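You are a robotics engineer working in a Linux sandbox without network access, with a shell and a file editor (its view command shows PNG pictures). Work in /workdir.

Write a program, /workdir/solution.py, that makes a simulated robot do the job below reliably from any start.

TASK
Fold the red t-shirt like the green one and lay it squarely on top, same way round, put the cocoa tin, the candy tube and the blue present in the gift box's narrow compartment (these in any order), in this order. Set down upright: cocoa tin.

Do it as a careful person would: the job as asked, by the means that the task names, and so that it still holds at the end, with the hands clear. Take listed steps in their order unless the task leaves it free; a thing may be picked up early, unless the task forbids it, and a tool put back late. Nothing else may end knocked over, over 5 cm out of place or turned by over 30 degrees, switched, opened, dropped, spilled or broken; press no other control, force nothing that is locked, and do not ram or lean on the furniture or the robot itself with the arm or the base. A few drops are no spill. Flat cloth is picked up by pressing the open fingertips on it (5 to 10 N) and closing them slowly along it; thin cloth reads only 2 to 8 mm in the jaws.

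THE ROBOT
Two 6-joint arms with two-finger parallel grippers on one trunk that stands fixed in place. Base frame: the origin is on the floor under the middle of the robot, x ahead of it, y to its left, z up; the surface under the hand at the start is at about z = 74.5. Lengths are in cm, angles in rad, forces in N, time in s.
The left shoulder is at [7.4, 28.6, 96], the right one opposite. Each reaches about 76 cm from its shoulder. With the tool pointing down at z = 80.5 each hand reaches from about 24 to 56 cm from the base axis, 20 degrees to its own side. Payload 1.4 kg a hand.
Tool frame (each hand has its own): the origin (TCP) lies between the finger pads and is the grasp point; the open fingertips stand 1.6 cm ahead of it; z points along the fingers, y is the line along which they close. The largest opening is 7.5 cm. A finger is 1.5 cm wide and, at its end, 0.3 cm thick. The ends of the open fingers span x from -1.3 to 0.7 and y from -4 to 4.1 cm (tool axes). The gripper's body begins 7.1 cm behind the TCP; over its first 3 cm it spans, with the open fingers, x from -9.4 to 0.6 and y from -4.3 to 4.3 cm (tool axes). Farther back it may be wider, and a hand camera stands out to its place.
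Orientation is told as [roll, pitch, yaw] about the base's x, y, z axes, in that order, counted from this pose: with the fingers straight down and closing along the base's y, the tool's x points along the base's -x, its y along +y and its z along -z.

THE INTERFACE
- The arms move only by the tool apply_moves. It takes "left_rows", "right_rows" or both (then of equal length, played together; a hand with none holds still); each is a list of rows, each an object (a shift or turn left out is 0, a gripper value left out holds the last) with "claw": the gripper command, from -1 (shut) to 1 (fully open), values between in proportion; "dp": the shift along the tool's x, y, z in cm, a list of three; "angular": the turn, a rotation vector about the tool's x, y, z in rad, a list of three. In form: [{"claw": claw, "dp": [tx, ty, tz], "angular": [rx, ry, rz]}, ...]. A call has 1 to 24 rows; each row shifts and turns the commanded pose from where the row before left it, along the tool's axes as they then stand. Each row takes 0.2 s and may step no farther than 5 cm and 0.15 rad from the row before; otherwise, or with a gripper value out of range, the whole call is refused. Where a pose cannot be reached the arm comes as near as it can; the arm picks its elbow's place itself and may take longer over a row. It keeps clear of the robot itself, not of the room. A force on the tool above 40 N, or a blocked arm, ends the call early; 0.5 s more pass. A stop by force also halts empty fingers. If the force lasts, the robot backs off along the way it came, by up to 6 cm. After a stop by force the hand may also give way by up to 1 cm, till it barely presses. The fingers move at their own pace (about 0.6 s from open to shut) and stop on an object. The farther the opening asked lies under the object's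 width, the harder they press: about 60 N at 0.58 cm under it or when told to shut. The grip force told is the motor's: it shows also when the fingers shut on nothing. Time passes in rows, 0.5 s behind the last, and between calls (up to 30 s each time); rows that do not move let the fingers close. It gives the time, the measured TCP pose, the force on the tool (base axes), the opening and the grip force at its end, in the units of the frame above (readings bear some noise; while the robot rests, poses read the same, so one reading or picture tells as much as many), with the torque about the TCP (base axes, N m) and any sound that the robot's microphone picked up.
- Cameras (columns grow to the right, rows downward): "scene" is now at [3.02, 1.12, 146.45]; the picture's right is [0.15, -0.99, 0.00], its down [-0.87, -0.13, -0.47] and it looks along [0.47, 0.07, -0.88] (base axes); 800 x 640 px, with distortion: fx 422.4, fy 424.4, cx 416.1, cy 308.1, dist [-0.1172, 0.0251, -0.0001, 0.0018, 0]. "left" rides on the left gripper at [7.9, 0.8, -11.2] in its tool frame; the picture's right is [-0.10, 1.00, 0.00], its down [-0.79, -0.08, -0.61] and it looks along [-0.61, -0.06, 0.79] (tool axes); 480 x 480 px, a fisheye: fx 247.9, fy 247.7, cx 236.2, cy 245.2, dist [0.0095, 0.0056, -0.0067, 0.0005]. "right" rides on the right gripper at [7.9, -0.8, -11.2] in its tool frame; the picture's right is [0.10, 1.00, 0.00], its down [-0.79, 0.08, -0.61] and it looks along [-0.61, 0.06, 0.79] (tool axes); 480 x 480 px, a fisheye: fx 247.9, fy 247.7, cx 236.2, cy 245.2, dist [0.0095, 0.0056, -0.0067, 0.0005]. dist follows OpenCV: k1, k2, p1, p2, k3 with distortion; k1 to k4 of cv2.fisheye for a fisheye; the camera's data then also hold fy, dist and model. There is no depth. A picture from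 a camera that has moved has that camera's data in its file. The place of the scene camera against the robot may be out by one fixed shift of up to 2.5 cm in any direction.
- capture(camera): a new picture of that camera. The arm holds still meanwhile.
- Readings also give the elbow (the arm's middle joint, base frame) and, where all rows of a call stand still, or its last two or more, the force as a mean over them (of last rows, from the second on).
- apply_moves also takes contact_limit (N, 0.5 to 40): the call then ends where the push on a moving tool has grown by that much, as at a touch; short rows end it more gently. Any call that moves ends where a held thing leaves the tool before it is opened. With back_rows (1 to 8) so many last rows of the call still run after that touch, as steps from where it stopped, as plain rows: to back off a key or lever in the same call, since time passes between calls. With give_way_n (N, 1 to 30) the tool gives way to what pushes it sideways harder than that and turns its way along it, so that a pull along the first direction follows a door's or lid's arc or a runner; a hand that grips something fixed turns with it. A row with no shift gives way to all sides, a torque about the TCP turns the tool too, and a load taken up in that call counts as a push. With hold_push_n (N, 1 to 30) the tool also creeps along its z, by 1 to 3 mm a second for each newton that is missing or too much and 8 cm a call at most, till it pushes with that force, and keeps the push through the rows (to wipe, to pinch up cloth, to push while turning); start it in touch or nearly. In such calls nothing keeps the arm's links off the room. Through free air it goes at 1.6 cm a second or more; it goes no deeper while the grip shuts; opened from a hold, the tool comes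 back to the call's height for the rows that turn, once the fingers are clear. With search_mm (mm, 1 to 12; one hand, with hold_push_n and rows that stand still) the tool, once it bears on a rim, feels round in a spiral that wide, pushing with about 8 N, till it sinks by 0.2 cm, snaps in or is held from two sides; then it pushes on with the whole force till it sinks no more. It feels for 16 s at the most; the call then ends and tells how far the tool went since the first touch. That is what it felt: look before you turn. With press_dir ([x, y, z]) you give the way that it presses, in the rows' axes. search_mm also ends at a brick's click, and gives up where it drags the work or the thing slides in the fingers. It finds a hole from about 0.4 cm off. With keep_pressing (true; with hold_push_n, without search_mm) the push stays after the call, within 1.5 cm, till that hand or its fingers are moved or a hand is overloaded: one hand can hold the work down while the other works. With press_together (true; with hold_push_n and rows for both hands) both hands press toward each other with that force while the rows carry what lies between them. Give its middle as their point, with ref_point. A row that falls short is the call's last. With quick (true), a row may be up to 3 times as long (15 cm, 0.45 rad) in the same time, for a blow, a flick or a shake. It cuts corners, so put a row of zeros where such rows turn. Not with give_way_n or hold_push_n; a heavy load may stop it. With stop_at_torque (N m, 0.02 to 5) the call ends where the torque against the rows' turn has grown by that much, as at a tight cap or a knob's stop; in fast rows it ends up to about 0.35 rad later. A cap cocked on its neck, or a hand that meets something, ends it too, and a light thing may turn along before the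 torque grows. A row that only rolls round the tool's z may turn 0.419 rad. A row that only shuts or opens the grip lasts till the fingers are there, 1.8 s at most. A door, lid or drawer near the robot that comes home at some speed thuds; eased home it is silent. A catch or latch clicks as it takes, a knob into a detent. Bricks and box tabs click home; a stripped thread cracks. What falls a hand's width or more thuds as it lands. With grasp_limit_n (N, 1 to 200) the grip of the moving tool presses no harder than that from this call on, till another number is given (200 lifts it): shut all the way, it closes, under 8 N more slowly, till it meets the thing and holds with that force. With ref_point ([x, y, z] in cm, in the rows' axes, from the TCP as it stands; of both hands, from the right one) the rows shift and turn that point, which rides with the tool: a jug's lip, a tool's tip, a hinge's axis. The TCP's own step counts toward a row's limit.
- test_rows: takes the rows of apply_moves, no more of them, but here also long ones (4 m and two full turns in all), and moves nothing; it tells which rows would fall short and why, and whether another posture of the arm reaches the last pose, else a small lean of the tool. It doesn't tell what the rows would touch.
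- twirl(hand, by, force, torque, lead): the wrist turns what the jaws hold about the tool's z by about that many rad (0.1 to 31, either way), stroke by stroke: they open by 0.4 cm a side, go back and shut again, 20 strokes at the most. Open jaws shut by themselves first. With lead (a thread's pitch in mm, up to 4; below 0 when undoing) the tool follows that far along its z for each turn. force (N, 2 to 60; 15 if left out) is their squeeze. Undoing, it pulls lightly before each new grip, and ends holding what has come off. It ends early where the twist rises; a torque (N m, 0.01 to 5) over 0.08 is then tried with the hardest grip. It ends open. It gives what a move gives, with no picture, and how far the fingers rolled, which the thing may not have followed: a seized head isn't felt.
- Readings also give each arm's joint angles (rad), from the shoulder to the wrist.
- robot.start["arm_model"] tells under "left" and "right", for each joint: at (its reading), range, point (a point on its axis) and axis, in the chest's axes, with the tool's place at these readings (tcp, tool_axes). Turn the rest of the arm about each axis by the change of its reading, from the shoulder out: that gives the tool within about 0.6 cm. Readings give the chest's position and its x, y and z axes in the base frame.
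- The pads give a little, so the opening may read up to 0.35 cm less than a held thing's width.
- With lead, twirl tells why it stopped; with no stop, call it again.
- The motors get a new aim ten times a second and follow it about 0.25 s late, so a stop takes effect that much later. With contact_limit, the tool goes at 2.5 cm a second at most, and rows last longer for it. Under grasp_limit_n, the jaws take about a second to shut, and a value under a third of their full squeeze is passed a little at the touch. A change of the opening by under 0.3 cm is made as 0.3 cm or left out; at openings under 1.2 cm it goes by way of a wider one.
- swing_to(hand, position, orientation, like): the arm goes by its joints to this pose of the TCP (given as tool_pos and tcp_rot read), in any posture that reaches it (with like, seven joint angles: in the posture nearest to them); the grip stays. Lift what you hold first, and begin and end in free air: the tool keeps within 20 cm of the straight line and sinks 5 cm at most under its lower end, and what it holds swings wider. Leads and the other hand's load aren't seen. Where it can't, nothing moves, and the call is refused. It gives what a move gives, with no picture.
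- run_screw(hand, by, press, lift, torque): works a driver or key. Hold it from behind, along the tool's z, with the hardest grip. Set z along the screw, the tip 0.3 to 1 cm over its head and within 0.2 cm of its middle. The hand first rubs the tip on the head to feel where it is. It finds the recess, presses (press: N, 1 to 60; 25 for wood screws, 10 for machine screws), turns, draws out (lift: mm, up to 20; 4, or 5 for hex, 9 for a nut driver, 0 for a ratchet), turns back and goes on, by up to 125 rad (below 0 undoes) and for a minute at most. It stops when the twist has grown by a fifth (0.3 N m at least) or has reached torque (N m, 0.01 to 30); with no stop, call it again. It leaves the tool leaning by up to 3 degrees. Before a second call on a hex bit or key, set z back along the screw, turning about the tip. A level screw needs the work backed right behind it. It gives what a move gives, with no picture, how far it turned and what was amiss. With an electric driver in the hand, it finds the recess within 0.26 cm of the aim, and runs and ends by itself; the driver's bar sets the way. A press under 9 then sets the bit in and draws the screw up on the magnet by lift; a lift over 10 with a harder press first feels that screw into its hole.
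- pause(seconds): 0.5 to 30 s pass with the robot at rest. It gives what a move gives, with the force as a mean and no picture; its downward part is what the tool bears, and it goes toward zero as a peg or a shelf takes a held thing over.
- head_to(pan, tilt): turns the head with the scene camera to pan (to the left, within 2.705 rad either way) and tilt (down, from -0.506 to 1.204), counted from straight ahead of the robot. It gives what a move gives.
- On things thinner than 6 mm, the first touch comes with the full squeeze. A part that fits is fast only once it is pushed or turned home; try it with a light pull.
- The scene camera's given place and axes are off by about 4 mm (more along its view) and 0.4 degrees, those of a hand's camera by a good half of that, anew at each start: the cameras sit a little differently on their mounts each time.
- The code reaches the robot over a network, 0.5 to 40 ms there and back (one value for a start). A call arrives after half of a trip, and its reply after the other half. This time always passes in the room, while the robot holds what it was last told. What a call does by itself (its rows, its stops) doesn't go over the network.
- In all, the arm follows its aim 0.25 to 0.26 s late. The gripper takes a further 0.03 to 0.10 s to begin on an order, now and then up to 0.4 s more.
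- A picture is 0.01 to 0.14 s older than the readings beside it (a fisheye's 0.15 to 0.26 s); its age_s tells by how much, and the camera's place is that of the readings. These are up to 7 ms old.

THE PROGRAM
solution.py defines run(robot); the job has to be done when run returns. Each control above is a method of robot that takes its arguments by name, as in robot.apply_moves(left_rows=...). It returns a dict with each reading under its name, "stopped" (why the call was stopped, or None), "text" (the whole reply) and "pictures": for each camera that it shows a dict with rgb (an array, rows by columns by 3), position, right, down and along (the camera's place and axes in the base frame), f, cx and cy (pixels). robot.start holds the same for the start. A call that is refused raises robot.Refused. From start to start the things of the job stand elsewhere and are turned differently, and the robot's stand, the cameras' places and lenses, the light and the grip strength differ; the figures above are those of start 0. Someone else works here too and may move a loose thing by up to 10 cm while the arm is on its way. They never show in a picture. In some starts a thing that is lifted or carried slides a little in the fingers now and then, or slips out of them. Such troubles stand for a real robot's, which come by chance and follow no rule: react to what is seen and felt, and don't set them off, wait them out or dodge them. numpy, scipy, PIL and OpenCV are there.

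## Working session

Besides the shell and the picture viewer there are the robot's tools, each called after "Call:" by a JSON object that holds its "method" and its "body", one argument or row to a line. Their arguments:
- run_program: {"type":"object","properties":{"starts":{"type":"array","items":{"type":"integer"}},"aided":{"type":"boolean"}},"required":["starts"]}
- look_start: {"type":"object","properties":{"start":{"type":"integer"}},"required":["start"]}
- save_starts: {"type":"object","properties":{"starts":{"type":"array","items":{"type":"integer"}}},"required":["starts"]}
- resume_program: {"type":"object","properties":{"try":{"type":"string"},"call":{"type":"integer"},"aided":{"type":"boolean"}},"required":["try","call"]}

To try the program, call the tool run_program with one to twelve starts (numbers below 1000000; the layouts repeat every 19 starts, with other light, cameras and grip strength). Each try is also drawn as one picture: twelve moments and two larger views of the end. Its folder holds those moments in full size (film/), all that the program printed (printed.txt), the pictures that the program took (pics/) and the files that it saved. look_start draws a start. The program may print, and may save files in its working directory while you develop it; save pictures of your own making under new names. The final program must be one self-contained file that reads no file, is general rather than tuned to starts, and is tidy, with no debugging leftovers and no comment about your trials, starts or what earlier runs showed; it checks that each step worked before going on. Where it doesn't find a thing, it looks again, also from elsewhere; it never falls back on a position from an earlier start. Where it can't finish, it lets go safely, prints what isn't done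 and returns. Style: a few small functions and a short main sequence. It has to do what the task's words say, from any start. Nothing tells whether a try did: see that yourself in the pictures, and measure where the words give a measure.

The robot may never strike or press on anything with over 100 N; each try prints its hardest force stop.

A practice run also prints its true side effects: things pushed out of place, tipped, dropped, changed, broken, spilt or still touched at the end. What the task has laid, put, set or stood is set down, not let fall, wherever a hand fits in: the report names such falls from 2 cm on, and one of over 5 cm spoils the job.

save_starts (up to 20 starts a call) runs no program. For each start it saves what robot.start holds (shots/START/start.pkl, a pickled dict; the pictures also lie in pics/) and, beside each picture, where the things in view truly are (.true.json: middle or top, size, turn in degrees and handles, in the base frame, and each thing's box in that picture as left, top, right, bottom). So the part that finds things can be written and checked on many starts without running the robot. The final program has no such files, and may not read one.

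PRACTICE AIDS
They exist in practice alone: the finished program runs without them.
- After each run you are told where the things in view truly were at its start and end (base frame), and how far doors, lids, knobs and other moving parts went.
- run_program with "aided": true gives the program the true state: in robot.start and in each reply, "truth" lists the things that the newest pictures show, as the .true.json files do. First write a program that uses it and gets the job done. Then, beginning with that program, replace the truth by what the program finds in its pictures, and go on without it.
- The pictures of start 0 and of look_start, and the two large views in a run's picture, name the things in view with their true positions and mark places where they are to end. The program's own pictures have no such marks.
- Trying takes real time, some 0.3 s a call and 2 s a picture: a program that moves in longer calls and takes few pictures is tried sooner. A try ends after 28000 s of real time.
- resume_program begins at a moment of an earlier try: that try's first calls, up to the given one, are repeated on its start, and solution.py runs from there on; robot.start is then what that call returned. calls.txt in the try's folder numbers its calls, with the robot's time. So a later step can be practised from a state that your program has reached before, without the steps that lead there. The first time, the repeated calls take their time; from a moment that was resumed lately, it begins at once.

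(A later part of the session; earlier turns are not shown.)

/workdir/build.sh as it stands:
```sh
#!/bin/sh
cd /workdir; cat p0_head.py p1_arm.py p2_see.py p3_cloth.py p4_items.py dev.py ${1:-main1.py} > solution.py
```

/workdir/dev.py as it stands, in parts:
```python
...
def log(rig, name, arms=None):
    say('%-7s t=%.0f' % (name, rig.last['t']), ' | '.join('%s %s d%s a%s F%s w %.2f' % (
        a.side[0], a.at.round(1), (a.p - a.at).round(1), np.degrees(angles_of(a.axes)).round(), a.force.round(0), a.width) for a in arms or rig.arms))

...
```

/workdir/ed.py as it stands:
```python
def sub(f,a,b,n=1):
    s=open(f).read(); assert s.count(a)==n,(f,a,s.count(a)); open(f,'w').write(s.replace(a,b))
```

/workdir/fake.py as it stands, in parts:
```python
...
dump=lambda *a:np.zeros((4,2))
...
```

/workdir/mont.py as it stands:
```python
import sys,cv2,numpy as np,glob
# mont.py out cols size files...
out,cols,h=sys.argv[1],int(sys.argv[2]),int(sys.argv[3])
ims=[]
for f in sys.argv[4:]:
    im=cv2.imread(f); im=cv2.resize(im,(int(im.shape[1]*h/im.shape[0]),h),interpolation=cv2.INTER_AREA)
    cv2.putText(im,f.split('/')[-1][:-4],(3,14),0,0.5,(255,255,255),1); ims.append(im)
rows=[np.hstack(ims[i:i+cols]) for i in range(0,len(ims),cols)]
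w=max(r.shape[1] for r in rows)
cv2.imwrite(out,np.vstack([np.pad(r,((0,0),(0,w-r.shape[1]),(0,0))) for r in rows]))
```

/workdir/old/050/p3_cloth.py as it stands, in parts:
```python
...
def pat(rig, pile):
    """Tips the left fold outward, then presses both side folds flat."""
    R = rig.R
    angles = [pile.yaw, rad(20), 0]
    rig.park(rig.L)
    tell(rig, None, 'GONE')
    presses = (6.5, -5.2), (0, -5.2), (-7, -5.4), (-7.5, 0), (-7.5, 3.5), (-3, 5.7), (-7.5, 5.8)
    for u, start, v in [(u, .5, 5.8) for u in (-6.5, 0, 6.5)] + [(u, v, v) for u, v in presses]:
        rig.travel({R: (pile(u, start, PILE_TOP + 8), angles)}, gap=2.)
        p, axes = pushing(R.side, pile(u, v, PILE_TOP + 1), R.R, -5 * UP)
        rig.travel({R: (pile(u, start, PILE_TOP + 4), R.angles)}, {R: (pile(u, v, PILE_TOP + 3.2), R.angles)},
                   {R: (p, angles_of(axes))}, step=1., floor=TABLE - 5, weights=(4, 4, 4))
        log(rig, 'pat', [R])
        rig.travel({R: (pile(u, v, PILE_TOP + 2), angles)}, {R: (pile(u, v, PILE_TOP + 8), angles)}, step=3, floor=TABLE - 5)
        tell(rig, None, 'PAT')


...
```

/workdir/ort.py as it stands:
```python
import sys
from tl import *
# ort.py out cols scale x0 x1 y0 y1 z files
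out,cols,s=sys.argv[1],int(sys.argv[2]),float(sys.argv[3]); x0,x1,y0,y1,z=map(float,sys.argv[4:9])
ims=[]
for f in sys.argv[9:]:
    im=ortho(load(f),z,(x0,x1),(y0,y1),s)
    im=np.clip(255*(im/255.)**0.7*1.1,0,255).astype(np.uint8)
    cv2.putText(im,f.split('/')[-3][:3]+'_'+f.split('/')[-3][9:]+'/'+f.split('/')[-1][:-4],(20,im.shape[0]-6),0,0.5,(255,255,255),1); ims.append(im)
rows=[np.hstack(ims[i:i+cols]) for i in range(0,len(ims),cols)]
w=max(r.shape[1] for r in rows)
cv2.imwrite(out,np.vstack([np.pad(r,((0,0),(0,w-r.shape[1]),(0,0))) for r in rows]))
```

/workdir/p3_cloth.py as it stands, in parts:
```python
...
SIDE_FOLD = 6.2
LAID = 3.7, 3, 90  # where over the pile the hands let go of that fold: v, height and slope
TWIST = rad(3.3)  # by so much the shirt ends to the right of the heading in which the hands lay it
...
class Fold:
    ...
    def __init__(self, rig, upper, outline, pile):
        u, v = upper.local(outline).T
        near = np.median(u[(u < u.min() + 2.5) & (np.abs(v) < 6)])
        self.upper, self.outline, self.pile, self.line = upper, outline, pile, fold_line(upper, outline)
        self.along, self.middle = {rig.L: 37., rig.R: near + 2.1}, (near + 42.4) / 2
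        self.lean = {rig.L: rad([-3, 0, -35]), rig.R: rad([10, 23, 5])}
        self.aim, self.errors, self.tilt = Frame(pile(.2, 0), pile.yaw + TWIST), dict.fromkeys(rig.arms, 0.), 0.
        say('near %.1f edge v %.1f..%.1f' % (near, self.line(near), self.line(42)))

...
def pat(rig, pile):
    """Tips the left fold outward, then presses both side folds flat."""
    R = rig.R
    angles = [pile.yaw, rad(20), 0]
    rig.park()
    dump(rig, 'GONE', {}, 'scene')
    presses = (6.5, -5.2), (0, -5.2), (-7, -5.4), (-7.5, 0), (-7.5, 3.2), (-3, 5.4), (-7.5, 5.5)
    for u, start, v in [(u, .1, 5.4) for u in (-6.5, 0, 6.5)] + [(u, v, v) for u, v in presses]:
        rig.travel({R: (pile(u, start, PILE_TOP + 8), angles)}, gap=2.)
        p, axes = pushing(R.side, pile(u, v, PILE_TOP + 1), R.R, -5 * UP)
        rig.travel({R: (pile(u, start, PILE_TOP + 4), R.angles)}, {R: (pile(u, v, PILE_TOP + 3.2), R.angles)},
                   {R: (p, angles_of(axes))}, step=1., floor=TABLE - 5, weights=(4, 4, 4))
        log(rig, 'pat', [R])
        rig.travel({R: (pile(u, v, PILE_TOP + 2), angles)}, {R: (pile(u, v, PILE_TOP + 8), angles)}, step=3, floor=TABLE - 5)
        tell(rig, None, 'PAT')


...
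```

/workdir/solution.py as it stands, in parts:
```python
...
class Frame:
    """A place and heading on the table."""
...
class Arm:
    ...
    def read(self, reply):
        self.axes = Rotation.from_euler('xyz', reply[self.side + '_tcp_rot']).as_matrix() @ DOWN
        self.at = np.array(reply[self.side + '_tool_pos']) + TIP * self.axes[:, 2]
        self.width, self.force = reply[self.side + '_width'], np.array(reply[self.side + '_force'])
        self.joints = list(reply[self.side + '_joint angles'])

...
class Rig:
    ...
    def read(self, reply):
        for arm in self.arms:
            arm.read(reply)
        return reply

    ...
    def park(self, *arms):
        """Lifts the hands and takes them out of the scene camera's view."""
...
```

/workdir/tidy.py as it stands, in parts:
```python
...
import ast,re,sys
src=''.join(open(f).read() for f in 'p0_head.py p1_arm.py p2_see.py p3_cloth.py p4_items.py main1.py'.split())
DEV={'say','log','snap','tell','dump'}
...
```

View /workdir/v/f.png

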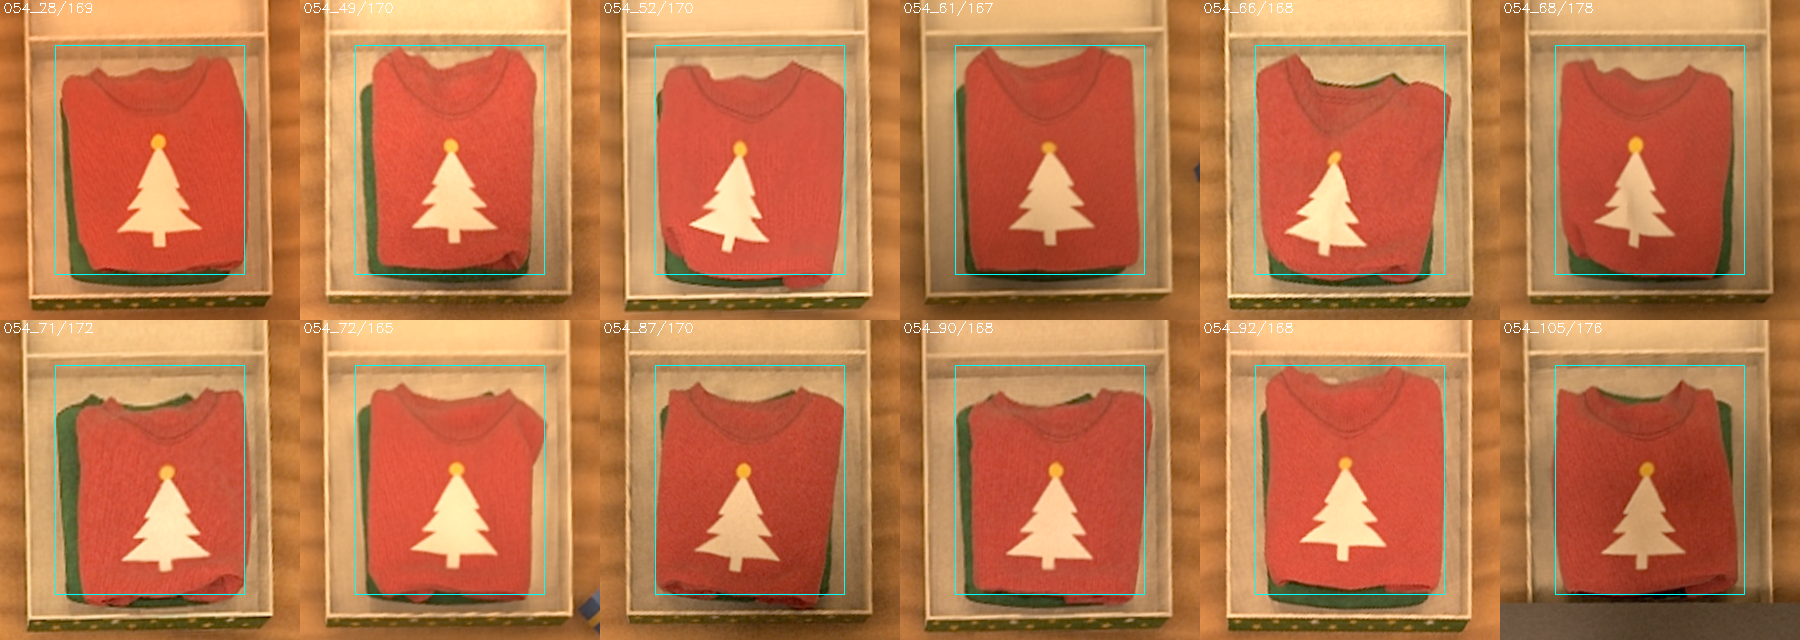

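```bash
cd /workdir && python - <<'E'
from ed import sub
f='p3_cloth.py'
sub(f,"LAID = 3.7, 3, 90","LAID = 3.9, 3, 90")
sub(f,"Frame(pile(.2, 0), pile.yaw + TWIST)","Frame(pile(.5, 0), pile.yaw + TWIST)")
sub(f,"    rig.park()\n    dump(rig, 'GONE', {}, 'scene')\n","    rig.park(rig.L)\n")
sub(f,"[(u, .1, 5.4) for u","[(u, .3, 5.6) for u")
sub(f,"(-7.5, 3.2), (-3, 5.4), (-7.5, 5.5)","(-7.5, 3.3), (-3, 5.5), (-7.5, 5.6)")
E
./build.sh main1.py && python fake.py 4 2>&1 | tail -3; rm -f /tmp/log.txt; python tidy.py && python -m pyflakes solution.py 2>/dev/null; python -c "import ast;ast.parse(open('/workdir/solution.py').read())"; sed -n '/^def take_fold/,/^def check_shirt/p' solution.py; tail -32 solution.py
```

```text
Done.
4
   t=216
1313 lines, 51 dropped
def take_fold(rig, eyes, fold):
    """Pinches the folded side at the shoulder with the left hand and at the near end with the right."""
    L, R = rig.arms
    upper = fold.upper
    approach(rig, eyes, fold, L, rad([-3, 0, -25]), rad([0, 0, 6]), .5)
    bite = fold.pose(L, 3.4, TABLE, np.zeros(3))[0][:2] + eyes.offset(L, thinned(fold.outline), TABLE + 1.5, 2)
    pinch(rig, {L: bite}, upper.v, 5.8, TABLE + .5, .37)
    rig.travel({L: (xyz(L.p[:2] - 1.5 * upper.v, TABLE + 2.5), rad([-3, 0, -52]) + [upper.yaw, 0, 0])})
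    tilt_at_pile = rig.orient(fold.over(*LAID), RIM)[R][1][1]
    approach(rig, eyes, fold, R, rad([10, 12, 0]), rad([10, max(22, np.degrees(tilt_at_pile) - 9), 5]), 2.)
    u, v = eyes.corner(R, upper)
    bite = upper(u + 2.3, fold.line(u) + min(.7 * (v - fold.line(u)), 4.2) + 3.3)
    sag = 3 * max(R.angles[1] - rad(25), 0)
    pinch(rig, {R: bite}, upper.v, 5.6, TABLE + .5 + sag, .35, -1.2)
    fold.lean[R][1] = R.angles[1]


def land_sleeve(rig, eyes, fold, box):
    """Lays the hanging sleeve on the pile from left to right. If it lands askew, lifts it and lays it anew."""
    over = fold.over
    rig.travel(fold.lifted(3, 90), fold.lifted(-3, 105), over(7, 31.5), step=2.5, weights=(1, 1, .5))
    for tries_left in (2, 1, 0):
        rig.read(rig.robot.pause(seconds=1))
        check_hold(*rig.arms)
        rig.travel(over(6, 29, 0, .6), over(-1.2, 22, 0, 1.1), over(-5.9, 17, 0, 1.1), step=1.5, floor=RIM, weights=(1, 1, .5))
        off = eyes.near_end(rig.R, fold.errors[rig.R], box, fold.aim) + 11.2
        if abs(off) < 1.3 - .2 * tries_left or not tries_left:
            return
        fold.tilt = np.clip(fold.tilt - .4 * off, -1.4, 1.8)
        rig.travel(over(-1.2, 22.5), over(6, 29), over(7, 31.5), step=2, floor=RIM, weights=(1, 1, .5))


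def lay(rig, eyes, upper):
    """Lays the shirt on the pile, its open side first and its front over that. Gives the pile for the right hand."""
    (upper, outline), (box, pile) = eyes.look(lambda view: (find_upper(view, upper, TABLE + 1.5), find_pile(view)))
    fold = Fold(rig, upper, outline, pile)
    take_fold(rig, eyes, fold)
    land_sleeve(rig, eyes, fold, box)
    over, end = fold.over, fold.over(*LAID)
    rig.travel(over(-5.8, 13.1, 10, 1.1), over(-4.6, 10.9, 20, .6), over(-1.3, 8, 45), over(1.9, 5.4, 70), end, step=1.5, floor=RIM)
    rig.settle({arm: p + xyz(pile.u * ((arm.at - p)[:2] @ pile.u), 0) for arm, (p, _) in end.items()})
    rig.read(rig.robot.pause(seconds=1))
    rig.shift({arm: (arm.at[2] + 1 - arm.p[2]) * UP for arm in rig.arms}, step=.6, gap=3.6)
    rig.shift({arm: xyz(2.8 * pile.v, .8) for arm in rig.arms})
    rig.shift({arm: xyz(1.5 * pile.v, 6) for arm in rig.arms})
    eyes.shift[:2] -= fold.errors[rig.R][:2]
    return pile.shifted(-fold.errors[rig.R][:2])


def pat(rig, pile):
    """Tips the left fold outward, then presses both side folds flat."""
    R = rig.R
    angles = [pile.yaw, rad(20), 0]
    rig.park(rig.L)
    presses = (6.5, -5.2), (0, -5.2), (-7, -5.4), (-7.5, 0), (-7.5, 3.3), (-3, 5.5), (-7.5, 5.6)
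    for u, start, v in [(u, .3, 5.6) for u in (-6.5, 0, 6.5)] + [(u, v, v) for u, v in presses]:
        rig.travel({R: (pile(u, start, PILE_TOP + 8), angles)}, gap=2.)
        p, axes = pushing(R.side, pile(u, v, PILE_TOP + 1), R.R, -5 * UP)
        rig.travel({R: (pile(u, start, PILE_TOP + 4), R.angles)}, {R: (pile(u, v, PILE_TOP + 3.2), R.angles)},
                   {R: (p, angles_of(axes))}, step=1., floor=TABLE - 5, weights=(4, 4, 4))
        rig.travel({R: (pile(u, v, PILE_TOP + 2), angles)}, {R: (pile(u, v, PILE_TOP + 8), angles)}, step=3, floor=TABLE - 5)


def check_shirt(view, pile):


# ---------------------------------------------------------------- the job

def retried(step, rig, eyes, *facts):
    """Runs a step of the folding; after trouble it lets go and begins that step anew, with a fresh look."""
    for _ in range(2):
        try:
            return step(rig, eyes, *facts)
        except Trouble:
            rig.let_go()
    return step(rig, eyes, *facts)


def run(robot):
    rig = Rig(robot)
    eyes = Eyes(rig)
    undone = ['the red t-shirt', 'the gifts']
    try:
        eyes.look(lambda view: survey(eyes, view))
        upper = retried(half_fold, rig, eyes)
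        upper = retried(side_fold, rig, eyes, upper)
        pile = retried(lay, rig, eyes, upper)
        pat(rig, pile)
        off, box = eyes.look(lambda view: (check_shirt(view, pile), find_box(view, pile.shifted(4.9 * pile.u))))
        undone = [f'the red t-shirt (an edge is {off:.1f} cm off)'] * int(off > 2.5) + ['the gifts']
        undone[-1:] = pack_all(rig, eyes, box)
    except (Trouble, robot.Refused) as trouble:
        print('Stopped:', trouble)
        with suppress(Trouble):
            rig.let_go()
    print('Not done: ' + ', '.join(undone) if undone else 'Done.')
```

Call:
{"method": "run_program", "body": {
  "starts": [112,113,114,115,116,117,118,119,120,121,122,123],
  "aided": false
}}

```text
start 112: the program ran to its end; ended at 327 s after 208 calls; force stops 0; side effects: none; picture: runs/055_start112/film.png
truly, at the start (base frame, cm): red t-shirt middle [55.4, 35.1, 74.7], its own corners (two of the hem, then the upper outer ends) [[33.5, 16.9, 74.7], [31.1, 50.1, 74.7], [65.1, 61.1, 74.8], [68.7, 10.8, 74.8]], the middle of its top edge [75.6, 36.6, 74.7], 100% lying open; cocoa tin middle [42.6, -30.1, 77.5], turned 56.0 degrees; gift box's narrow compartment top [59.6, -12.2, 74.9], turned -92.0 degrees; candy tube middle [54.2, -30.5, 78.2], turned -54.0 degrees; blue present middle [31.0, -30.8, 76.3], turned -25.0 degrees; folded green t-shirt middle [41.5, -11.6, 75.9], turned -92.0 degrees; flat gift box middle [46.4, -11.7, 76.0], turned -92.0 degrees
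truly, at the end (base frame, cm): red t-shirt middle [41.8, -13.1, 78.3], its own corners (two of the hem, then the upper outer ends) [[52.9, -11.8, 77.0], [50.1, -11.3, 77.1], [40.4, -7.7, 77.1], [42.8, -14.8, 77.9]], the middle of its top edge [52.8, -12.8, 78.4], 25% lying open; cocoa tin middle [59.2, -13.3, 77.9], turned 52.0 degrees; gift box's narrow compartment top [59.6, -12.2, 74.9], turned -92.0 degrees; candy tube middle [59.3, -6.5, 78.6], turned -53.0 degrees; blue present middle [59.8, -19.6, 76.7], turned -3.0 degrees; folded green t-shirt middle [41.5, -11.6, 75.9], turned -92.0 degrees
Done.

start 113: the program ran to its end; ended at 343 s after 220 calls; force stops 0; side effects: none; picture: runs/055_start113/film.png
truly, at the start (base frame, cm): red t-shirt middle [56.5, 22.1, 74.7], its own corners (two of the hem, then the upper outer ends) [[31.6, 8.2, 74.7], [35.4, 41.3, 74.7], [70.8, 45.9, 74.8], [65.1, -4.2, 74.8]], the middle of its top edge [76.7, 19.8, 74.7], 100% lying open; cocoa tin middle [42.4, -45.2, 77.5], turned -66.0 degrees; gift box's narrow compartment top [67.9, -18.0, 74.9], turned -84.0 degrees; candy tube middle [50.0, -49.2, 78.2], turned -130.0 degrees; blue present middle [54.8, -41.1, 76.3], turned -81.0 degrees; folded green t-shirt middle [49.9, -20.0, 75.9], turned -84.0 degrees; flat gift box middle [54.7, -19.4, 76.0], turned -84.0 degrees
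truly, at the end (base frame, cm): red t-shirt middle [49.6, -20.6, 78.2], its own corners (two of the hem, then the upper outer ends) [[58.4, -13.1, 78.4], [59.3, -20.0, 77.3], [52.2, -16.5, 77.1], [51.9, -24.5, 78.0]], the middle of its top edge [60.0, -17.8, 77.7], 26% lying open; cocoa tin middle [66.3, -19.1, 77.9], turned -39.0 degrees; gift box's narrow compartment top [67.7, -18.1, 74.9], turned -84.0 degrees; candy tube middle [66.5, -12.0, 78.6], turned -59.0 degrees; blue present middle [68.2, -25.6, 76.7], turned -64.0 degrees; door middle [-5.0, 83.4, 99.9], turned to 0.0 degrees (shut 0.0, open 100.0); folded green t-shirt middle [49.7, -20.0, 75.9], turned -84.0 degrees
truly, parts that move: door turns from 0 (shut) to 100 (open) degrees: 0 at the start, 0 to 0 on the way, 0 at the end
Done.

start 114: the program ran to its end; ended at 359 s after 233 calls; force stops 0; side effects: none; picture: runs/055_start114/film.png
truly, at the start (base frame, cm): red t-shirt middle [45.0, 32.1, 74.7], its own corners (two of the hem, then the upper outer ends) [[21.6, 15.8, 74.7], [22.1, 49.1, 74.7], [56.9, 57.1, 74.8], [56.1, 6.7, 74.8]], the middle of its top edge [65.3, 31.8, 74.7], 100% lying open; cocoa tin middle [37.2, -37.6, 77.5], turned -13.0 degrees; gift box's narrow compartment top [61.1, -13.6, 74.9], turned -89.0 degrees; candy tube middle [28.7, -40.2, 78.2], turned 169.0 degrees; blue present middle [52.3, -39.6, 76.3], turned -17.0 degrees; folded green t-shirt middle [42.9, -13.9, 75.9], turned -89.0 degrees; flat gift box middle [47.8, -13.8, 76.0], turned -89.0 degrees
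truly, at the end (base frame, cm): red t-shirt middle [41.7, -13.2, 78.2], its own corners (two of the hem, then the upper outer ends) [[49.8, -11.8, 77.6], [51.1, -13.1, 77.1], [43.2, -9.5, 77.1], [43.8, -15.9, 77.9]], the middle of its top edge [52.1, -13.3, 77.5], 25% lying open; cocoa tin middle [61.1, -7.2, 77.9], turned 3.0 degrees; gift box's narrow compartment top [61.1, -13.6, 74.9], turned -89.0 degrees; candy tube middle [60.2, -14.2, 78.6], turned -163.0 degrees; blue present middle [61.3, -20.7, 76.7], turned 1.0 degrees; folded green t-shirt middle [42.9, -13.9, 75.9], turned -89.0 degrees
Done.

start 115: the program ran to its end; ended at 328 s after 205 calls; force stops 0; side effects: none; picture: runs/055_start115/film.png
truly, at the start (base frame, cm): red t-shirt middle [48.6, 35.6, 74.7], its own corners (two of the hem, then the upper outer ends) [[23.9, 21.3, 74.7], [27.2, 54.5, 74.7], [62.5, 59.6, 74.8], [57.6, 9.4, 74.8]], the middle of its top edge [68.8, 33.7, 74.7], 100% lying open; cocoa tin middle [33.6, -35.4, 77.5], turned -82.0 degrees; gift box's narrow compartment top [59.4, -17.8, 74.9], turned -92.0 degrees; candy tube middle [23.4, -30.9, 78.2], turned -173.0 degrees; blue present middle [43.1, -35.5, 76.3], turned 79.0 degrees; folded green t-shirt middle [41.3, -17.3, 75.9], turned -92.0 degrees; flat gift box middle [46.2, -17.4, 76.0], turned -92.0 degrees
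truly, at the end (base frame, cm): red t-shirt middle [40.8, -18.0, 78.4], its own corners (two of the hem, then the upper outer ends) [[49.7, -18.2, 78.7], [50.8, -19.0, 77.1], [42.1, -13.3, 77.1], [44.3, -18.8, 77.5]], the middle of its top edge [51.1, -18.5, 78.6], 24% lying open; cocoa tin middle [59.5, -11.7, 77.9], turned -64.0 degrees; gift box's narrow compartment top [59.4, -17.8, 74.9], turned -92.0 degrees; candy tube middle [59.2, -18.7, 78.6], turned -134.0 degrees; blue present middle [59.2, -25.7, 76.7], turned 87.0 degrees; folded green t-shirt middle [41.3, -17.3, 75.9], turned -92.0 degrees; flat gift box middle [46.2, -17.4, 76.0], turned -92.0 degrees
Done.

start 116: the program ran to its end; ended at 332 s after 204 calls; force stops 0; side effects: none; picture: runs/055_start116/film.png
truly, at the start (base frame, cm): red t-shirt middle [47.9, 26.8, 74.7], its own corners (two of the hem, then the upper outer ends) [[25.9, 8.7, 74.7], [23.7, 42.0, 74.7], [57.7, 52.8, 74.8], [61.0, 2.4, 74.8]], the middle of its top edge [68.1, 28.1, 74.7], 100% lying open; cocoa tin middle [24.4, -34.9, 77.5], turned 16.0 degrees; gift box's narrow compartment top [62.3, -16.7, 74.9], turned -92.0 degrees; candy tube middle [46.5, -33.8, 78.2], turned -74.0 degrees; blue present middle [40.3, -40.6, 76.3], turned -173.0 degrees; folded green t-shirt middle [44.1, -16.1, 75.9], turned -93.0 degrees; flat gift box middle [49.0, -16.2, 76.0], turned -92.0 degrees
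truly, at the end (base frame, cm): red t-shirt middle [43.0, -15.2, 78.2], its own corners (two of the hem, then the upper outer ends) [[49.7, -11.6, 78.9], [52.4, -17.3, 77.1], [45.2, -11.0, 77.1], [45.8, -18.2, 77.8]], the middle of its top edge [53.5, -14.6, 77.1], 27% lying open; cocoa tin middle [62.1, -17.3, 77.9], turned 84.0 degrees; gift box's narrow compartment top [62.3, -16.7, 74.9], turned -92.0 degrees; candy tube middle [61.9, -10.4, 78.6], turned -70.0 degrees; blue present middle [61.8, -24.2, 76.7], turned -91.0 degrees; folded green t-shirt middle [44.2, -16.0, 75.9], turned -93.0 degrees
Done.

start 117: the program ran to its end; ended at 319 s after 204 calls; force stops 0; side effects: none; picture: runs/055_start117/film.png
truly, at the start (base frame, cm): red t-shirt middle [54.9, 36.4, 74.7], its own corners (two of the hem, then the upper outer ends) [[33.8, 17.2, 74.7], [30.0, 50.3, 74.7], [63.5, 62.7, 74.8], [69.2, 12.6, 74.8]], the middle of its top edge [75.1, 38.7, 74.7], 100% lying open; cocoa tin middle [51.3, -30.1, 77.5], turned 14.0 degrees; gift box's narrow compartment top [59.5, -9.4, 74.9], turned -91.0 degrees; candy tube middle [27.5, -27.6, 78.2], turned -157.0 degrees; blue present middle [37.7, -34.1, 76.3], turned -26.0 degrees; folded green t-shirt middle [41.4, -9.1, 75.9], turned -91.0 degrees; flat gift box middle [46.3, -9.2, 76.0], turned -91.0 degrees
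truly, at the end (base frame, cm): red t-shirt middle [41.0, -8.5, 78.3], its own corners (two of the hem, then the upper outer ends) [[50.6, -5.5, 78.3], [46.7, -7.4, 77.4], [42.7, -3.4, 77.1], [42.2, -11.4, 77.9]], the middle of its top edge [52.0, -9.0, 78.2], 25% lying open; cocoa tin middle [58.7, -3.2, 77.9], turned 13.0 degrees; gift box's narrow compartment top [59.5, -9.4, 74.9], turned -91.0 degrees; candy tube middle [58.9, -9.9, 78.6], turned -102.0 degrees; blue present middle [59.9, -16.8, 76.7], turned -7.0 degrees; folded green t-shirt middle [41.4, -9.1, 75.9], turned -91.0 degrees
Done.

start 118: the program ran to its end; ended at 364 s after 240 calls; force stops 0; side effects: none; picture: runs/055_start118/film.png
truly, at the start (base frame, cm): red t-shirt middle [50.6, 29.2, 74.7], its own corners (two of the hem, then the upper outer ends) [[24.0, 18.9, 74.7], [32.3, 51.1, 74.7], [68.0, 50.8, 74.8], [55.4, 2.0, 74.8]], the middle of its top edge [70.2, 24.2, 74.7], 100% lying open; cocoa tin middle [32.0, -35.2, 77.5], turned -40.0 degrees; gift box's narrow compartment top [57.0, -12.5, 74.9], turned -83.0 degrees; candy tube middle [55.7, -35.7, 78.2], turned 23.0 degrees; blue present middle [40.7, -33.5, 76.3], turned 26.0 degrees; folded green t-shirt middle [39.0, -14.7, 75.9], turned -84.0 degrees; flat gift box middle [43.9, -14.0, 76.0], turned -83.0 degrees
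truly, at the end (base frame, cm): red t-shirt middle [37.2, -12.2, 78.6], its own corners (two of the hem, then the upper outer ends) [[35.6, -16.0, 77.9], [38.9, -8.7, 77.7], [41.2, -5.8, 77.1], [41.4, -14.1, 77.9]], the middle of its top edge [47.5, -9.4, 78.0], 22% lying open; cocoa tin middle [56.5, -13.6, 77.9], turned -3.0 degrees; gift box's narrow compartment top [57.0, -12.5, 74.9], turned -83.0 degrees; candy tube middle [55.9, -6.7, 78.6], turned 33.0 degrees; blue present middle [58.0, -20.4, 76.7], turned 15.0 degrees; folded green t-shirt middle [39.0, -14.6, 75.9], turned -84.0 degrees; flat gift box middle [43.9, -14.0, 76.0], turned -83.0 degrees
Not done: the red t-shirt (an edge is 4.5 cm off)

start 119: the program ran to its end; ended at 325 s after 204 calls; force stops 0; side effects: none; picture: runs/055_start119/film.png
truly, at the start (base frame, cm): red t-shirt middle [49.6, 28.3, 74.7], its own corners (two of the hem, then the upper outer ends) [[28.8, 8.8, 74.7], [24.5, 41.8, 74.7], [57.8, 54.8, 74.8], [64.2, 4.7, 74.8]], the middle of its top edge [69.7, 30.9, 74.7], 100% lying open; cocoa tin middle [51.7, -40.6, 77.5], turned -66.0 degrees; gift box's narrow compartment top [59.5, -18.3, 74.9], turned -100.0 degrees; candy tube middle [22.4, -26.8, 78.2], turned 59.0 degrees; blue present middle [42.7, -37.9, 76.3], turned -86.0 degrees; folded green t-shirt middle [41.6, -15.0, 75.9], turned -101.0 degrees; flat gift box middle [46.5, -15.9, 76.0], turned -100.0 degrees
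truly, at the end (base frame, cm): red t-shirt middle [40.8, -15.5, 78.4], its own corners (two of the hem, then the upper outer ends) [[50.8, -11.3, 78.2], [45.0, -15.4, 77.6], [45.2, -11.7, 77.1], [40.8, -18.7, 79.0]], the middle of its top edge [50.6, -16.1, 77.1], 24% lying open; cocoa tin middle [60.1, -12.3, 77.9], turned -61.0 degrees; gift box's narrow compartment top [59.5, -18.3, 74.9], turned -100.0 degrees; candy tube middle [59.2, -19.3, 78.6], turned -50.0 degrees; blue present middle [58.3, -26.4, 76.7], turned -102.0 degrees; folded green t-shirt middle [41.7, -15.0, 75.9], turned -101.0 degrees; flat gift box middle [46.5, -15.9, 76.0], turned -100.0 degrees
Done.

start 120: the program ran to its end; ended at 319 s after 204 calls; force stops 0; side effects: none; picture: runs/055_start120/film.png
truly, at the start (base frame, cm): red t-shirt middle [48.3, 29.6, 74.7], its own corners (two of the hem, then the upper outer ends) [[22.6, 17.3, 74.7], [28.5, 50.1, 74.7], [64.1, 52.4, 74.8], [55.1, 2.7, 74.8]], the middle of its top edge [68.3, 26.0, 74.7], 100% lying open; cocoa tin middle [29.7, -40.2, 77.5], turned 3.0 degrees; gift box's narrow compartment top [55.5, -14.9, 74.9], turned -95.0 degrees; candy tube middle [35.6, -32.3, 78.2], turned 63.0 degrees; blue present middle [51.0, -41.0, 76.3], turned -109.0 degrees; folded green t-shirt middle [37.4, -13.3, 75.9], turned -96.0 degrees; flat gift box middle [42.3, -13.7, 76.0], turned -95.0 degrees
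truly, at the end (base frame, cm): red t-shirt middle [36.8, -13.3, 78.2], its own corners (two of the hem, then the upper outer ends) [[45.0, -13.6, 78.6], [47.2, -15.5, 77.9], [38.4, -7.6, 77.1], [38.4, -16.8, 78.1]], the middle of its top edge [47.3, -15.8, 78.9], 26% lying open; cocoa tin middle [55.2, -15.7, 77.9], turned 8.0 degrees; gift box's narrow compartment top [55.5, -14.9, 74.9], turned -95.0 degrees; candy tube middle [56.3, -9.4, 78.6], turned 62.0 degrees; blue present middle [55.1, -22.4, 76.7], turned -95.0 degrees; folded green t-shirt middle [37.4, -13.3, 75.9], turned -96.0 degrees; flat gift box middle [42.3, -13.7, 76.0], turned -95.0 degrees
Done.

start 121: the program ran to its end; ended at 321 s after 205 calls; force stops 0; side effects: none; picture: runs/055_start121/film.png
truly, at the start (base frame, cm): red t-shirt middle [47.9, 31.0, 74.7], its own corners (two of the hem, then the upper outer ends) [[22.7, 17.7, 74.7], [27.2, 50.7, 74.7], [62.7, 54.5, 74.8], [55.9, 4.5, 74.8]], the middle of its top edge [68.0, 28.3, 74.7], 100% lying open; cocoa tin middle [24.0, -39.3, 77.5], turned 88.0 degrees; gift box's narrow compartment top [54.0, -17.9, 74.9], turned -87.0 degrees; candy tube middle [39.7, -40.9, 78.2], turned 132.0 degrees; blue present middle [48.9, -38.9, 76.3], turned -140.0 degrees; folded green t-shirt middle [35.8, -19.1, 75.9], turned -87.0 degrees; flat gift box middle [40.7, -18.7, 76.0], turned -87.0 degrees
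truly, at the end (base frame, cm): red t-shirt middle [35.0, -19.0, 78.2], its own corners (two of the hem, then the upper outer ends) [[42.7, -17.4, 78.6], [44.9, -19.0, 77.9], [35.3, -12.4, 77.1], [36.2, -20.3, 77.4]], the middle of its top edge [45.7, -20.3, 77.8], 25% lying open; cocoa tin middle [54.0, -18.2, 77.9], turned 91.0 degrees; gift box's narrow compartment top [54.0, -17.9, 74.9], turned -87.0 degrees; candy tube middle [53.6, -11.8, 78.6], turned 141.0 degrees; blue present middle [54.2, -24.9, 76.7], turned -86.0 degrees; folded green t-shirt middle [35.9, -19.0, 75.9], turned -87.0 degrees; flat gift box middle [40.7, -18.7, 76.0], turned -87.0 degrees
Done.

start 122: the program ran to its end; ended at 341 s after 215 calls; force stops 0; side effects: none; picture: runs/055_start122/film.png
truly, at the start (base frame, cm): red t-shirt middle [46.8, 29.0, 74.7], its own corners (two of the hem, then the upper outer ends) [[24.1, 11.7, 74.7], [23.2, 45.0, 74.7], [57.6, 54.6, 74.8], [59.0, 4.1, 74.8]], the middle of its top edge [67.1, 29.6, 74.7], 100% lying open; cocoa tin middle [47.7, -40.4, 77.5], turned -120.0 degrees; gift box's narrow compartment top [61.8, -12.8, 74.9], turned -73.0 degrees; candy tube middle [25.7, -38.3, 78.2], turned 20.0 degrees; blue present middle [40.2, -39.4, 76.3], turned -79.0 degrees; folded green t-shirt middle [44.4, -18.1, 75.9], turned -74.0 degrees; flat gift box middle [49.1, -16.6, 76.0], turned -73.0 degrees
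truly, at the end (base frame, cm): red t-shirt middle [43.8, -18.0, 78.1], its own corners (two of the hem, then the upper outer ends) [[50.7, -12.5, 77.6], [54.9, -18.0, 77.3], [44.2, -12.7, 77.1], [46.2, -21.5, 78.1]], the middle of its top edge [54.4, -14.8, 77.4], 27% lying open; cocoa tin middle [60.2, -6.6, 77.9], turned -90.0 degrees; gift box's narrow compartment top [61.8, -12.8, 74.9], turned -73.0 degrees; candy tube middle [62.9, -12.7, 78.6], turned 107.0 degrees; blue present middle [64.1, -19.9, 76.7], turned -74.0 degrees; folded green t-shirt middle [44.5, -18.1, 75.9], turned -74.0 degrees; flat gift box middle [49.1, -16.6, 76.0], turned -73.0 degrees
Done.

start 123: the program ran to its end; ended at 347 s after 218 calls; force stops 0; side effects: none; picture: runs/055_start123/film.png
truly, at the start (base frame, cm): red t-shirt middle [52.1, 31.6, 74.7], its own corners (two of the hem, then the upper outer ends) [[31.5, 11.9, 74.7], [26.9, 44.9, 74.7], [60.0, 58.1, 74.8], [66.9, 8.2, 74.8]], the middle of its top edge [72.2, 34.4, 74.7], 100% lying open; cocoa tin middle [33.7, -32.9, 77.5], turned -52.0 degrees; gift box's narrow compartment top [64.0, -11.3, 74.9], turned -95.0 degrees; candy tube middle [54.4, -32.6, 78.2], turned 80.0 degrees; blue present middle [47.0, -31.7, 76.3], turned 43.0 degrees; folded green t-shirt middle [45.9, -9.7, 75.9], turned -96.0 degrees; flat gift box middle [50.8, -10.1, 76.0], turned -95.0 degrees
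truly, at the end (base frame, cm): red t-shirt middle [45.1, -10.8, 78.4], its own corners (two of the hem, then the upper outer ends) [[54.0, -10.3, 77.6], [54.8, -11.8, 77.1], [47.8, -4.9, 77.1], [46.2, -10.6, 78.0]], the middle of its top edge [55.3, -11.4, 78.1], 24% lying open; cocoa tin middle [64.0, -11.7, 77.9], turned -23.0 degrees; gift box's narrow compartment top [63.9, -11.3, 74.9], turned -95.0 degrees; candy tube middle [63.8, -5.3, 78.6], turned 87.0 degrees; blue present middle [62.4, -18.9, 76.7], turned -8.0 degrees
Done.
```

```bash
cd /workdir && mkdir -p old/055 && cp p*.py main*.py solution.py old/055/ && python ext.py -v 055; python fin.py v/f.png 6 10 79 $(ls -d runs/055_* | sort -t t -k3 -n); ls runs/055_start118/pics | grep png | tr '\n' ' '
```

```text
 112 -10.4  13.1 -11.3   7.4  23.5  18.7 -10.3   6.9   9.8   2.0   5.4  18.1   8.9
 113 -10.9  12.3 -10.2   8.7  23.2  18.9  -9.5   8.0   5.9   2.9   3.9  18.2   9.4
 114 -11.7  10.5  -9.1  10.0  22.2  19.1  -8.5   9.2  -5.4  -5.7  -5.1  17.9   9.5
 115 -11.1  11.5  -9.6   7.7  22.6  17.3  -9.2   7.4  -3.2   1.2  -2.0  17.1   9.1
 116 -11.2  10.9  -9.1  10.2  22.1  19.4  -8.7   9.6   3.6   2.9   3.4  18.6   9.4
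 117 -11.0  11.2  -8.3   9.1  22.1  17.4  -8.2   8.6  -1.8  -3.0  -2.4  17.1   9.5
 118 -12.5  11.9  -5.1  11.6  24.3  16.7  -4.5  11.1   4.6   7.3   6.4  16.0   8.9
 119 -11.0  10.3 -10.2   8.4  21.3  18.5  -9.8   7.5   2.9   6.4   4.5  17.7   9.3
 120 -11.0  11.3  -9.8   9.2  22.3  19.0  -9.6   8.6   1.0  -5.4  -1.3  19.0   9.2
 121 -11.5  11.5  -9.3   9.2  23.0  18.5  -9.1   8.7  -0.5  -5.0  -1.8  18.4   9.0
 122 -11.1  11.7  -9.5   9.6  22.8  19.1  -9.3   9.3   0.5  -2.2  -1.7  19.1   9.3
 123 -11.1  11.8 -10.0   7.5  22.8  17.5  -9.9   7.1   0.2   5.1   1.6  17.4   9.1
055   umin  umax  vmin  vmax   len   wid  Rmid  Lmid  Rang  Lang  rect rectw fill
     -11.2  11.5  -9.3   9.0  22.7  18.3  -8.9   8.5   1.5   0.5   0.9  17.9   9.2
       0.5   0.7   1.4   1.2   0.7   0.8   1.5   1.1   4.0   4.4   3.6   0.8   0.2
000_left.png 000_right.png 000_scene.png 005_scene.png 007_scene.png 012_left.png 014_right.png 028_left.png 030_right.png 041_scene.png 045_left.png 059_scene.png 068_scene.png 072_left.png 075_left.png 109_scene.png 112_left.png 116_left.png 129_right.png 132_right.png 147_right.png 153_right.png 159_right.png 206_scene.png 208_scene.png 211_right.png 214_right.png 221_right.png 231_scene.png 234_right.png 237_right.png 244_right.png 250_right.png 255_scene.png 258_right.png 261_right.png 266_right.png 276_scene.png 
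```

View /workdir/v/f.png

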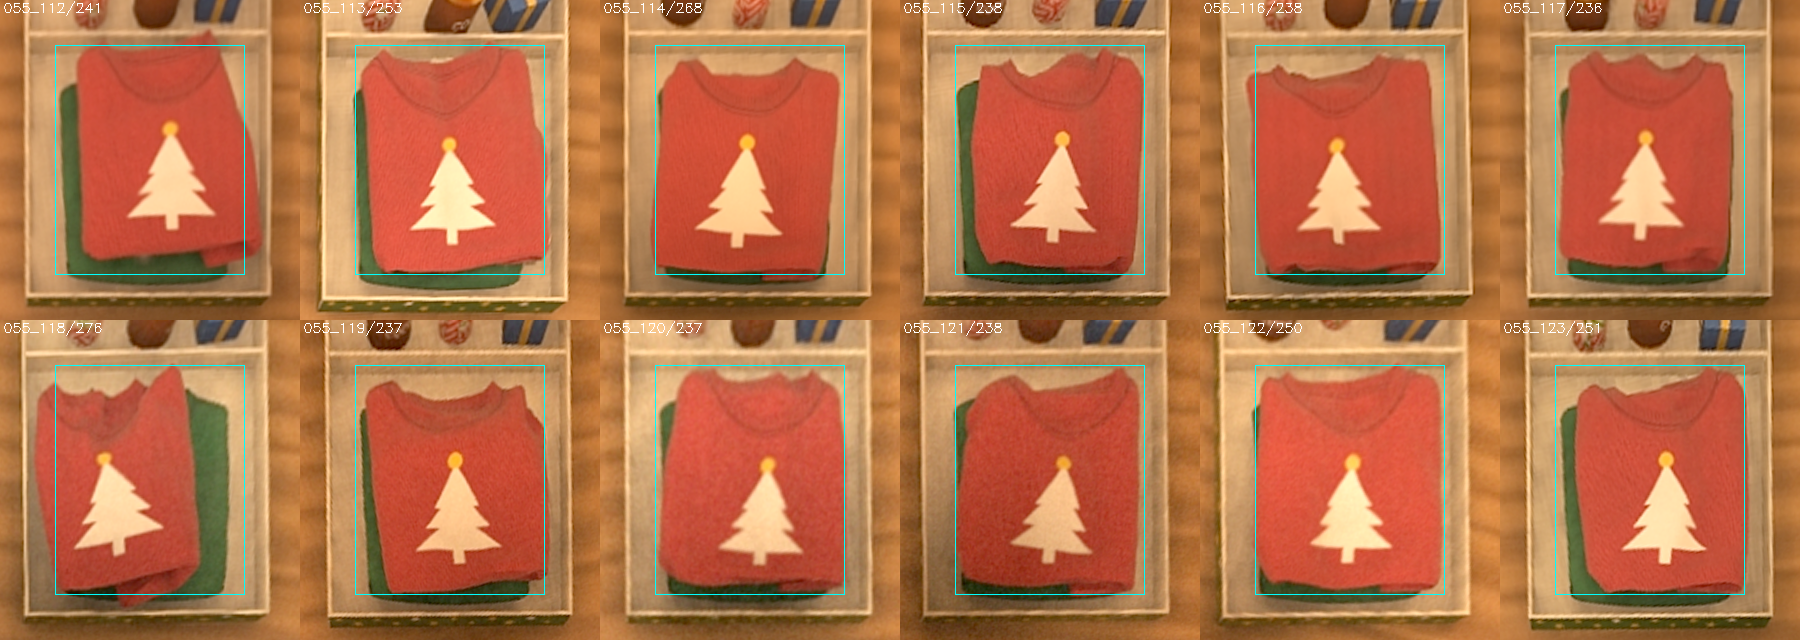

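```bash
cd /workdir && P=runs/055_start118/pics; python ort.py v/a.png 3 11 20 70 -5 50 75.5 $P/041_scene.png $P/068_scene.png $P/109_scene.png; python mont.py v/b.png 5 380 $P/028_left.png $P/030_right.png $P/075_left.png $P/116_left.png $P/132_right.png; sed -n 28,42p runs/055_start118/calls.txt | cut -c1-200; sed -n 66,100p runs/055_start118/calls.txt | cut -c1-160
```

```text
28 38.2 s apply_moves
29 39.1 s apply_moves
30 40.1 s apply_moves
31 41.3 s apply_moves
32 45.6 s apply_moves
33 46.6 s pause
34 46.6 s capture
35 51.1 s apply_moves
36 52.2 s pause
37 52.2 s capture
38 53.5 s apply_moves
39 54.4 s apply_moves
40 55.4 s apply_moves
41 57.2 s apply_moves
42 58.5 s apply_moves
66 92.8 s apply_moves
67 94.6 s apply_moves
68 96.6 s apply_moves
69 97.5 s apply_moves
70 99.3 s apply_moves
71 100.3 s apply_moves
72 101.3 s apply_moves
73 102.0 s apply_moves
74 104.0 s apply_moves
75 105.9 s apply_moves
76 106.8 s apply_moves
77 108.4 s apply_moves
78 109.4 s apply_moves
79 110.3 s apply_moves
80 111.2 s apply_moves
81 112.0 s apply_moves
82 114.0 s apply_moves
83 115.9 s apply_moves
84 116.8 s apply_moves
85 118.4 s apply_moves
86 119.1 s apply_moves
87 120.5 s apply_moves
88 123.7 s apply_moves
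89 124.7 s pause
90 124.7 s capture
91 129.3 s apply_moves
92 130.3 s pause
93 130.3 s capture
94 132.7 s apply_moves
95 133.7 s pause
96 133.7 s capture
97 135.7 s apply_moves
98 136.9 s apply_moves
99 137.8 s apply_moves
100 139.8 s apply_moves
```

View /workdir/v/a.png

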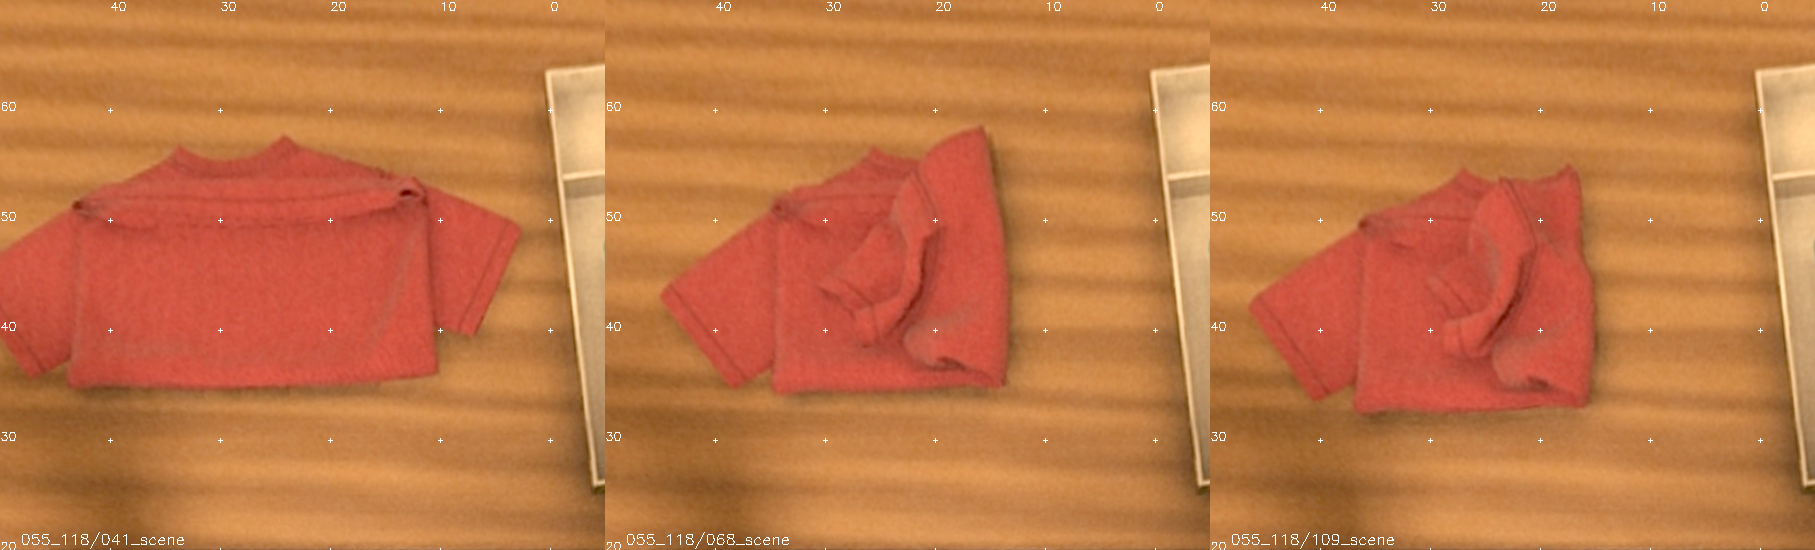

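View /workdir/v/b.png

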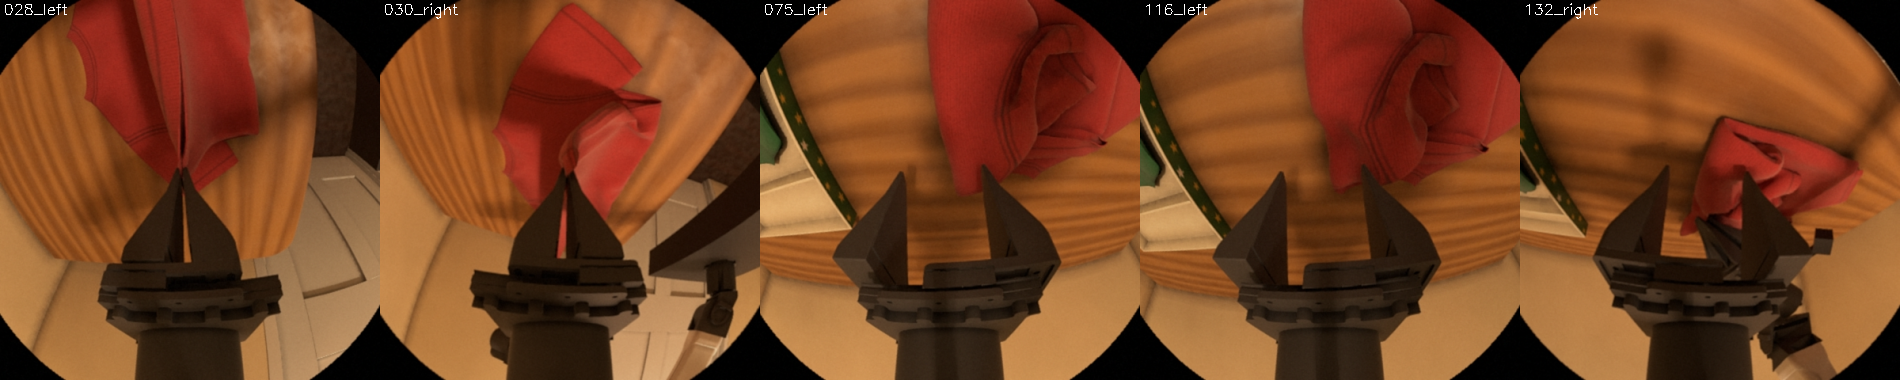

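```bash
cd /workdir && ls runs/055_start118 runs/055_start118/film; sed -n 56,66p runs/055_start118/calls.txt; cat runs/055_start118/printed.txt; python - <<'E'
import pickle,numpy as np,glob,re,json
# L fold pinch widths in the dev runs
w=[]
for d in sorted(glob.glob('runs/04[5-9]_*')+glob.glob('runs/05[1-4]_*')):
    L=open(d+'/log.txt').read().splitlines()
    i=[k for k,l in enumerate(L) if l.startswith('near ')]
    if not i: continue
    ws=[(json.loads(l[10:])[0]) for l in L[i[0]:] if l.startswith('   widths')]
    w.append((ws[0],d[5:],ws))
w.sort(); print(len(w),np.round(np.percentile([x[0] for x in w],[5,25,50,75,95]),2)); [print(x) for x in w[:8]]
E
```

```text
runs/055_start118:
calls.txt
film
film.png
pics
printed.txt
solution.py

runs/055_start118/film:
00_0s.png
01_12s.png
02_36s.png
03_69s.png
04_84s.png
05_108s.png
06_133s.png
07_170s.png
08_211s.png
09_265s.png
10_321s.png
11_364s.png
56 78.8 s capture
57 83.3 s apply_moves
58 84.3 s pause
59 84.4 s capture
60 86.8 s apply_moves
61 87.8 s pause
62 87.8 s capture
63 89.8 s apply_moves
64 90.8 s apply_moves
65 91.9 s apply_moves
66 92.8 s apply_moves
Not done: the red t-shirt (an edge is 4.5 cm off)
108 [0.66 0.73 0.78 0.83 0.88]
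(0.45, '051_start42', [0.45, 0.67])
(0.61, '053_start102', [0.61, 0.7])
(0.62, '048_start71', [0.62, 0.72])
(0.62, '052_start23', [0.62, 0.7])
(0.66, '049_start90', [0.66, 0.59])
(0.66, '052_start68', [0.66, 0.62])
(0.67, '046_start84', [0.67, 0.69])
(0.67, '054_start28', [0.67, 0.62])
```

```bash
cd /workdir && for n in 118 112 121 123; do ls runs/055_start$n/pics/*scene.png | sed -n 4,8p | xargs -n1 basename | tr '\n' ' '; echo; done; for r in 051 052 053; do ls runs/${r}_start42/pics/*scene.png | sed -n 4,8p | xargs -n1 basename | tr '\n' ' '; echo; done
```

```text
041_scene.png 059_scene.png 068_scene.png 109_scene.png 206_scene.png 
042_scene.png 061_scene.png 069_scene.png 169_scene.png 171_scene.png 
015_scene.png 050_scene.png 069_scene.png 078_scene.png 166_scene.png 
044_scene.png 062_scene.png 070_scene.png 163_scene.png 165_scene.png 
042_scene.png 061_scene.png 070_scene.png 123_scene.png 133_scene.png 
040_scene.png 059_scene.png 068_scene.png 129_scene.png 168_scene.png 
042_scene.png 061_scene.png 070_scene.png 125_scene.png 164_scene.png 
```

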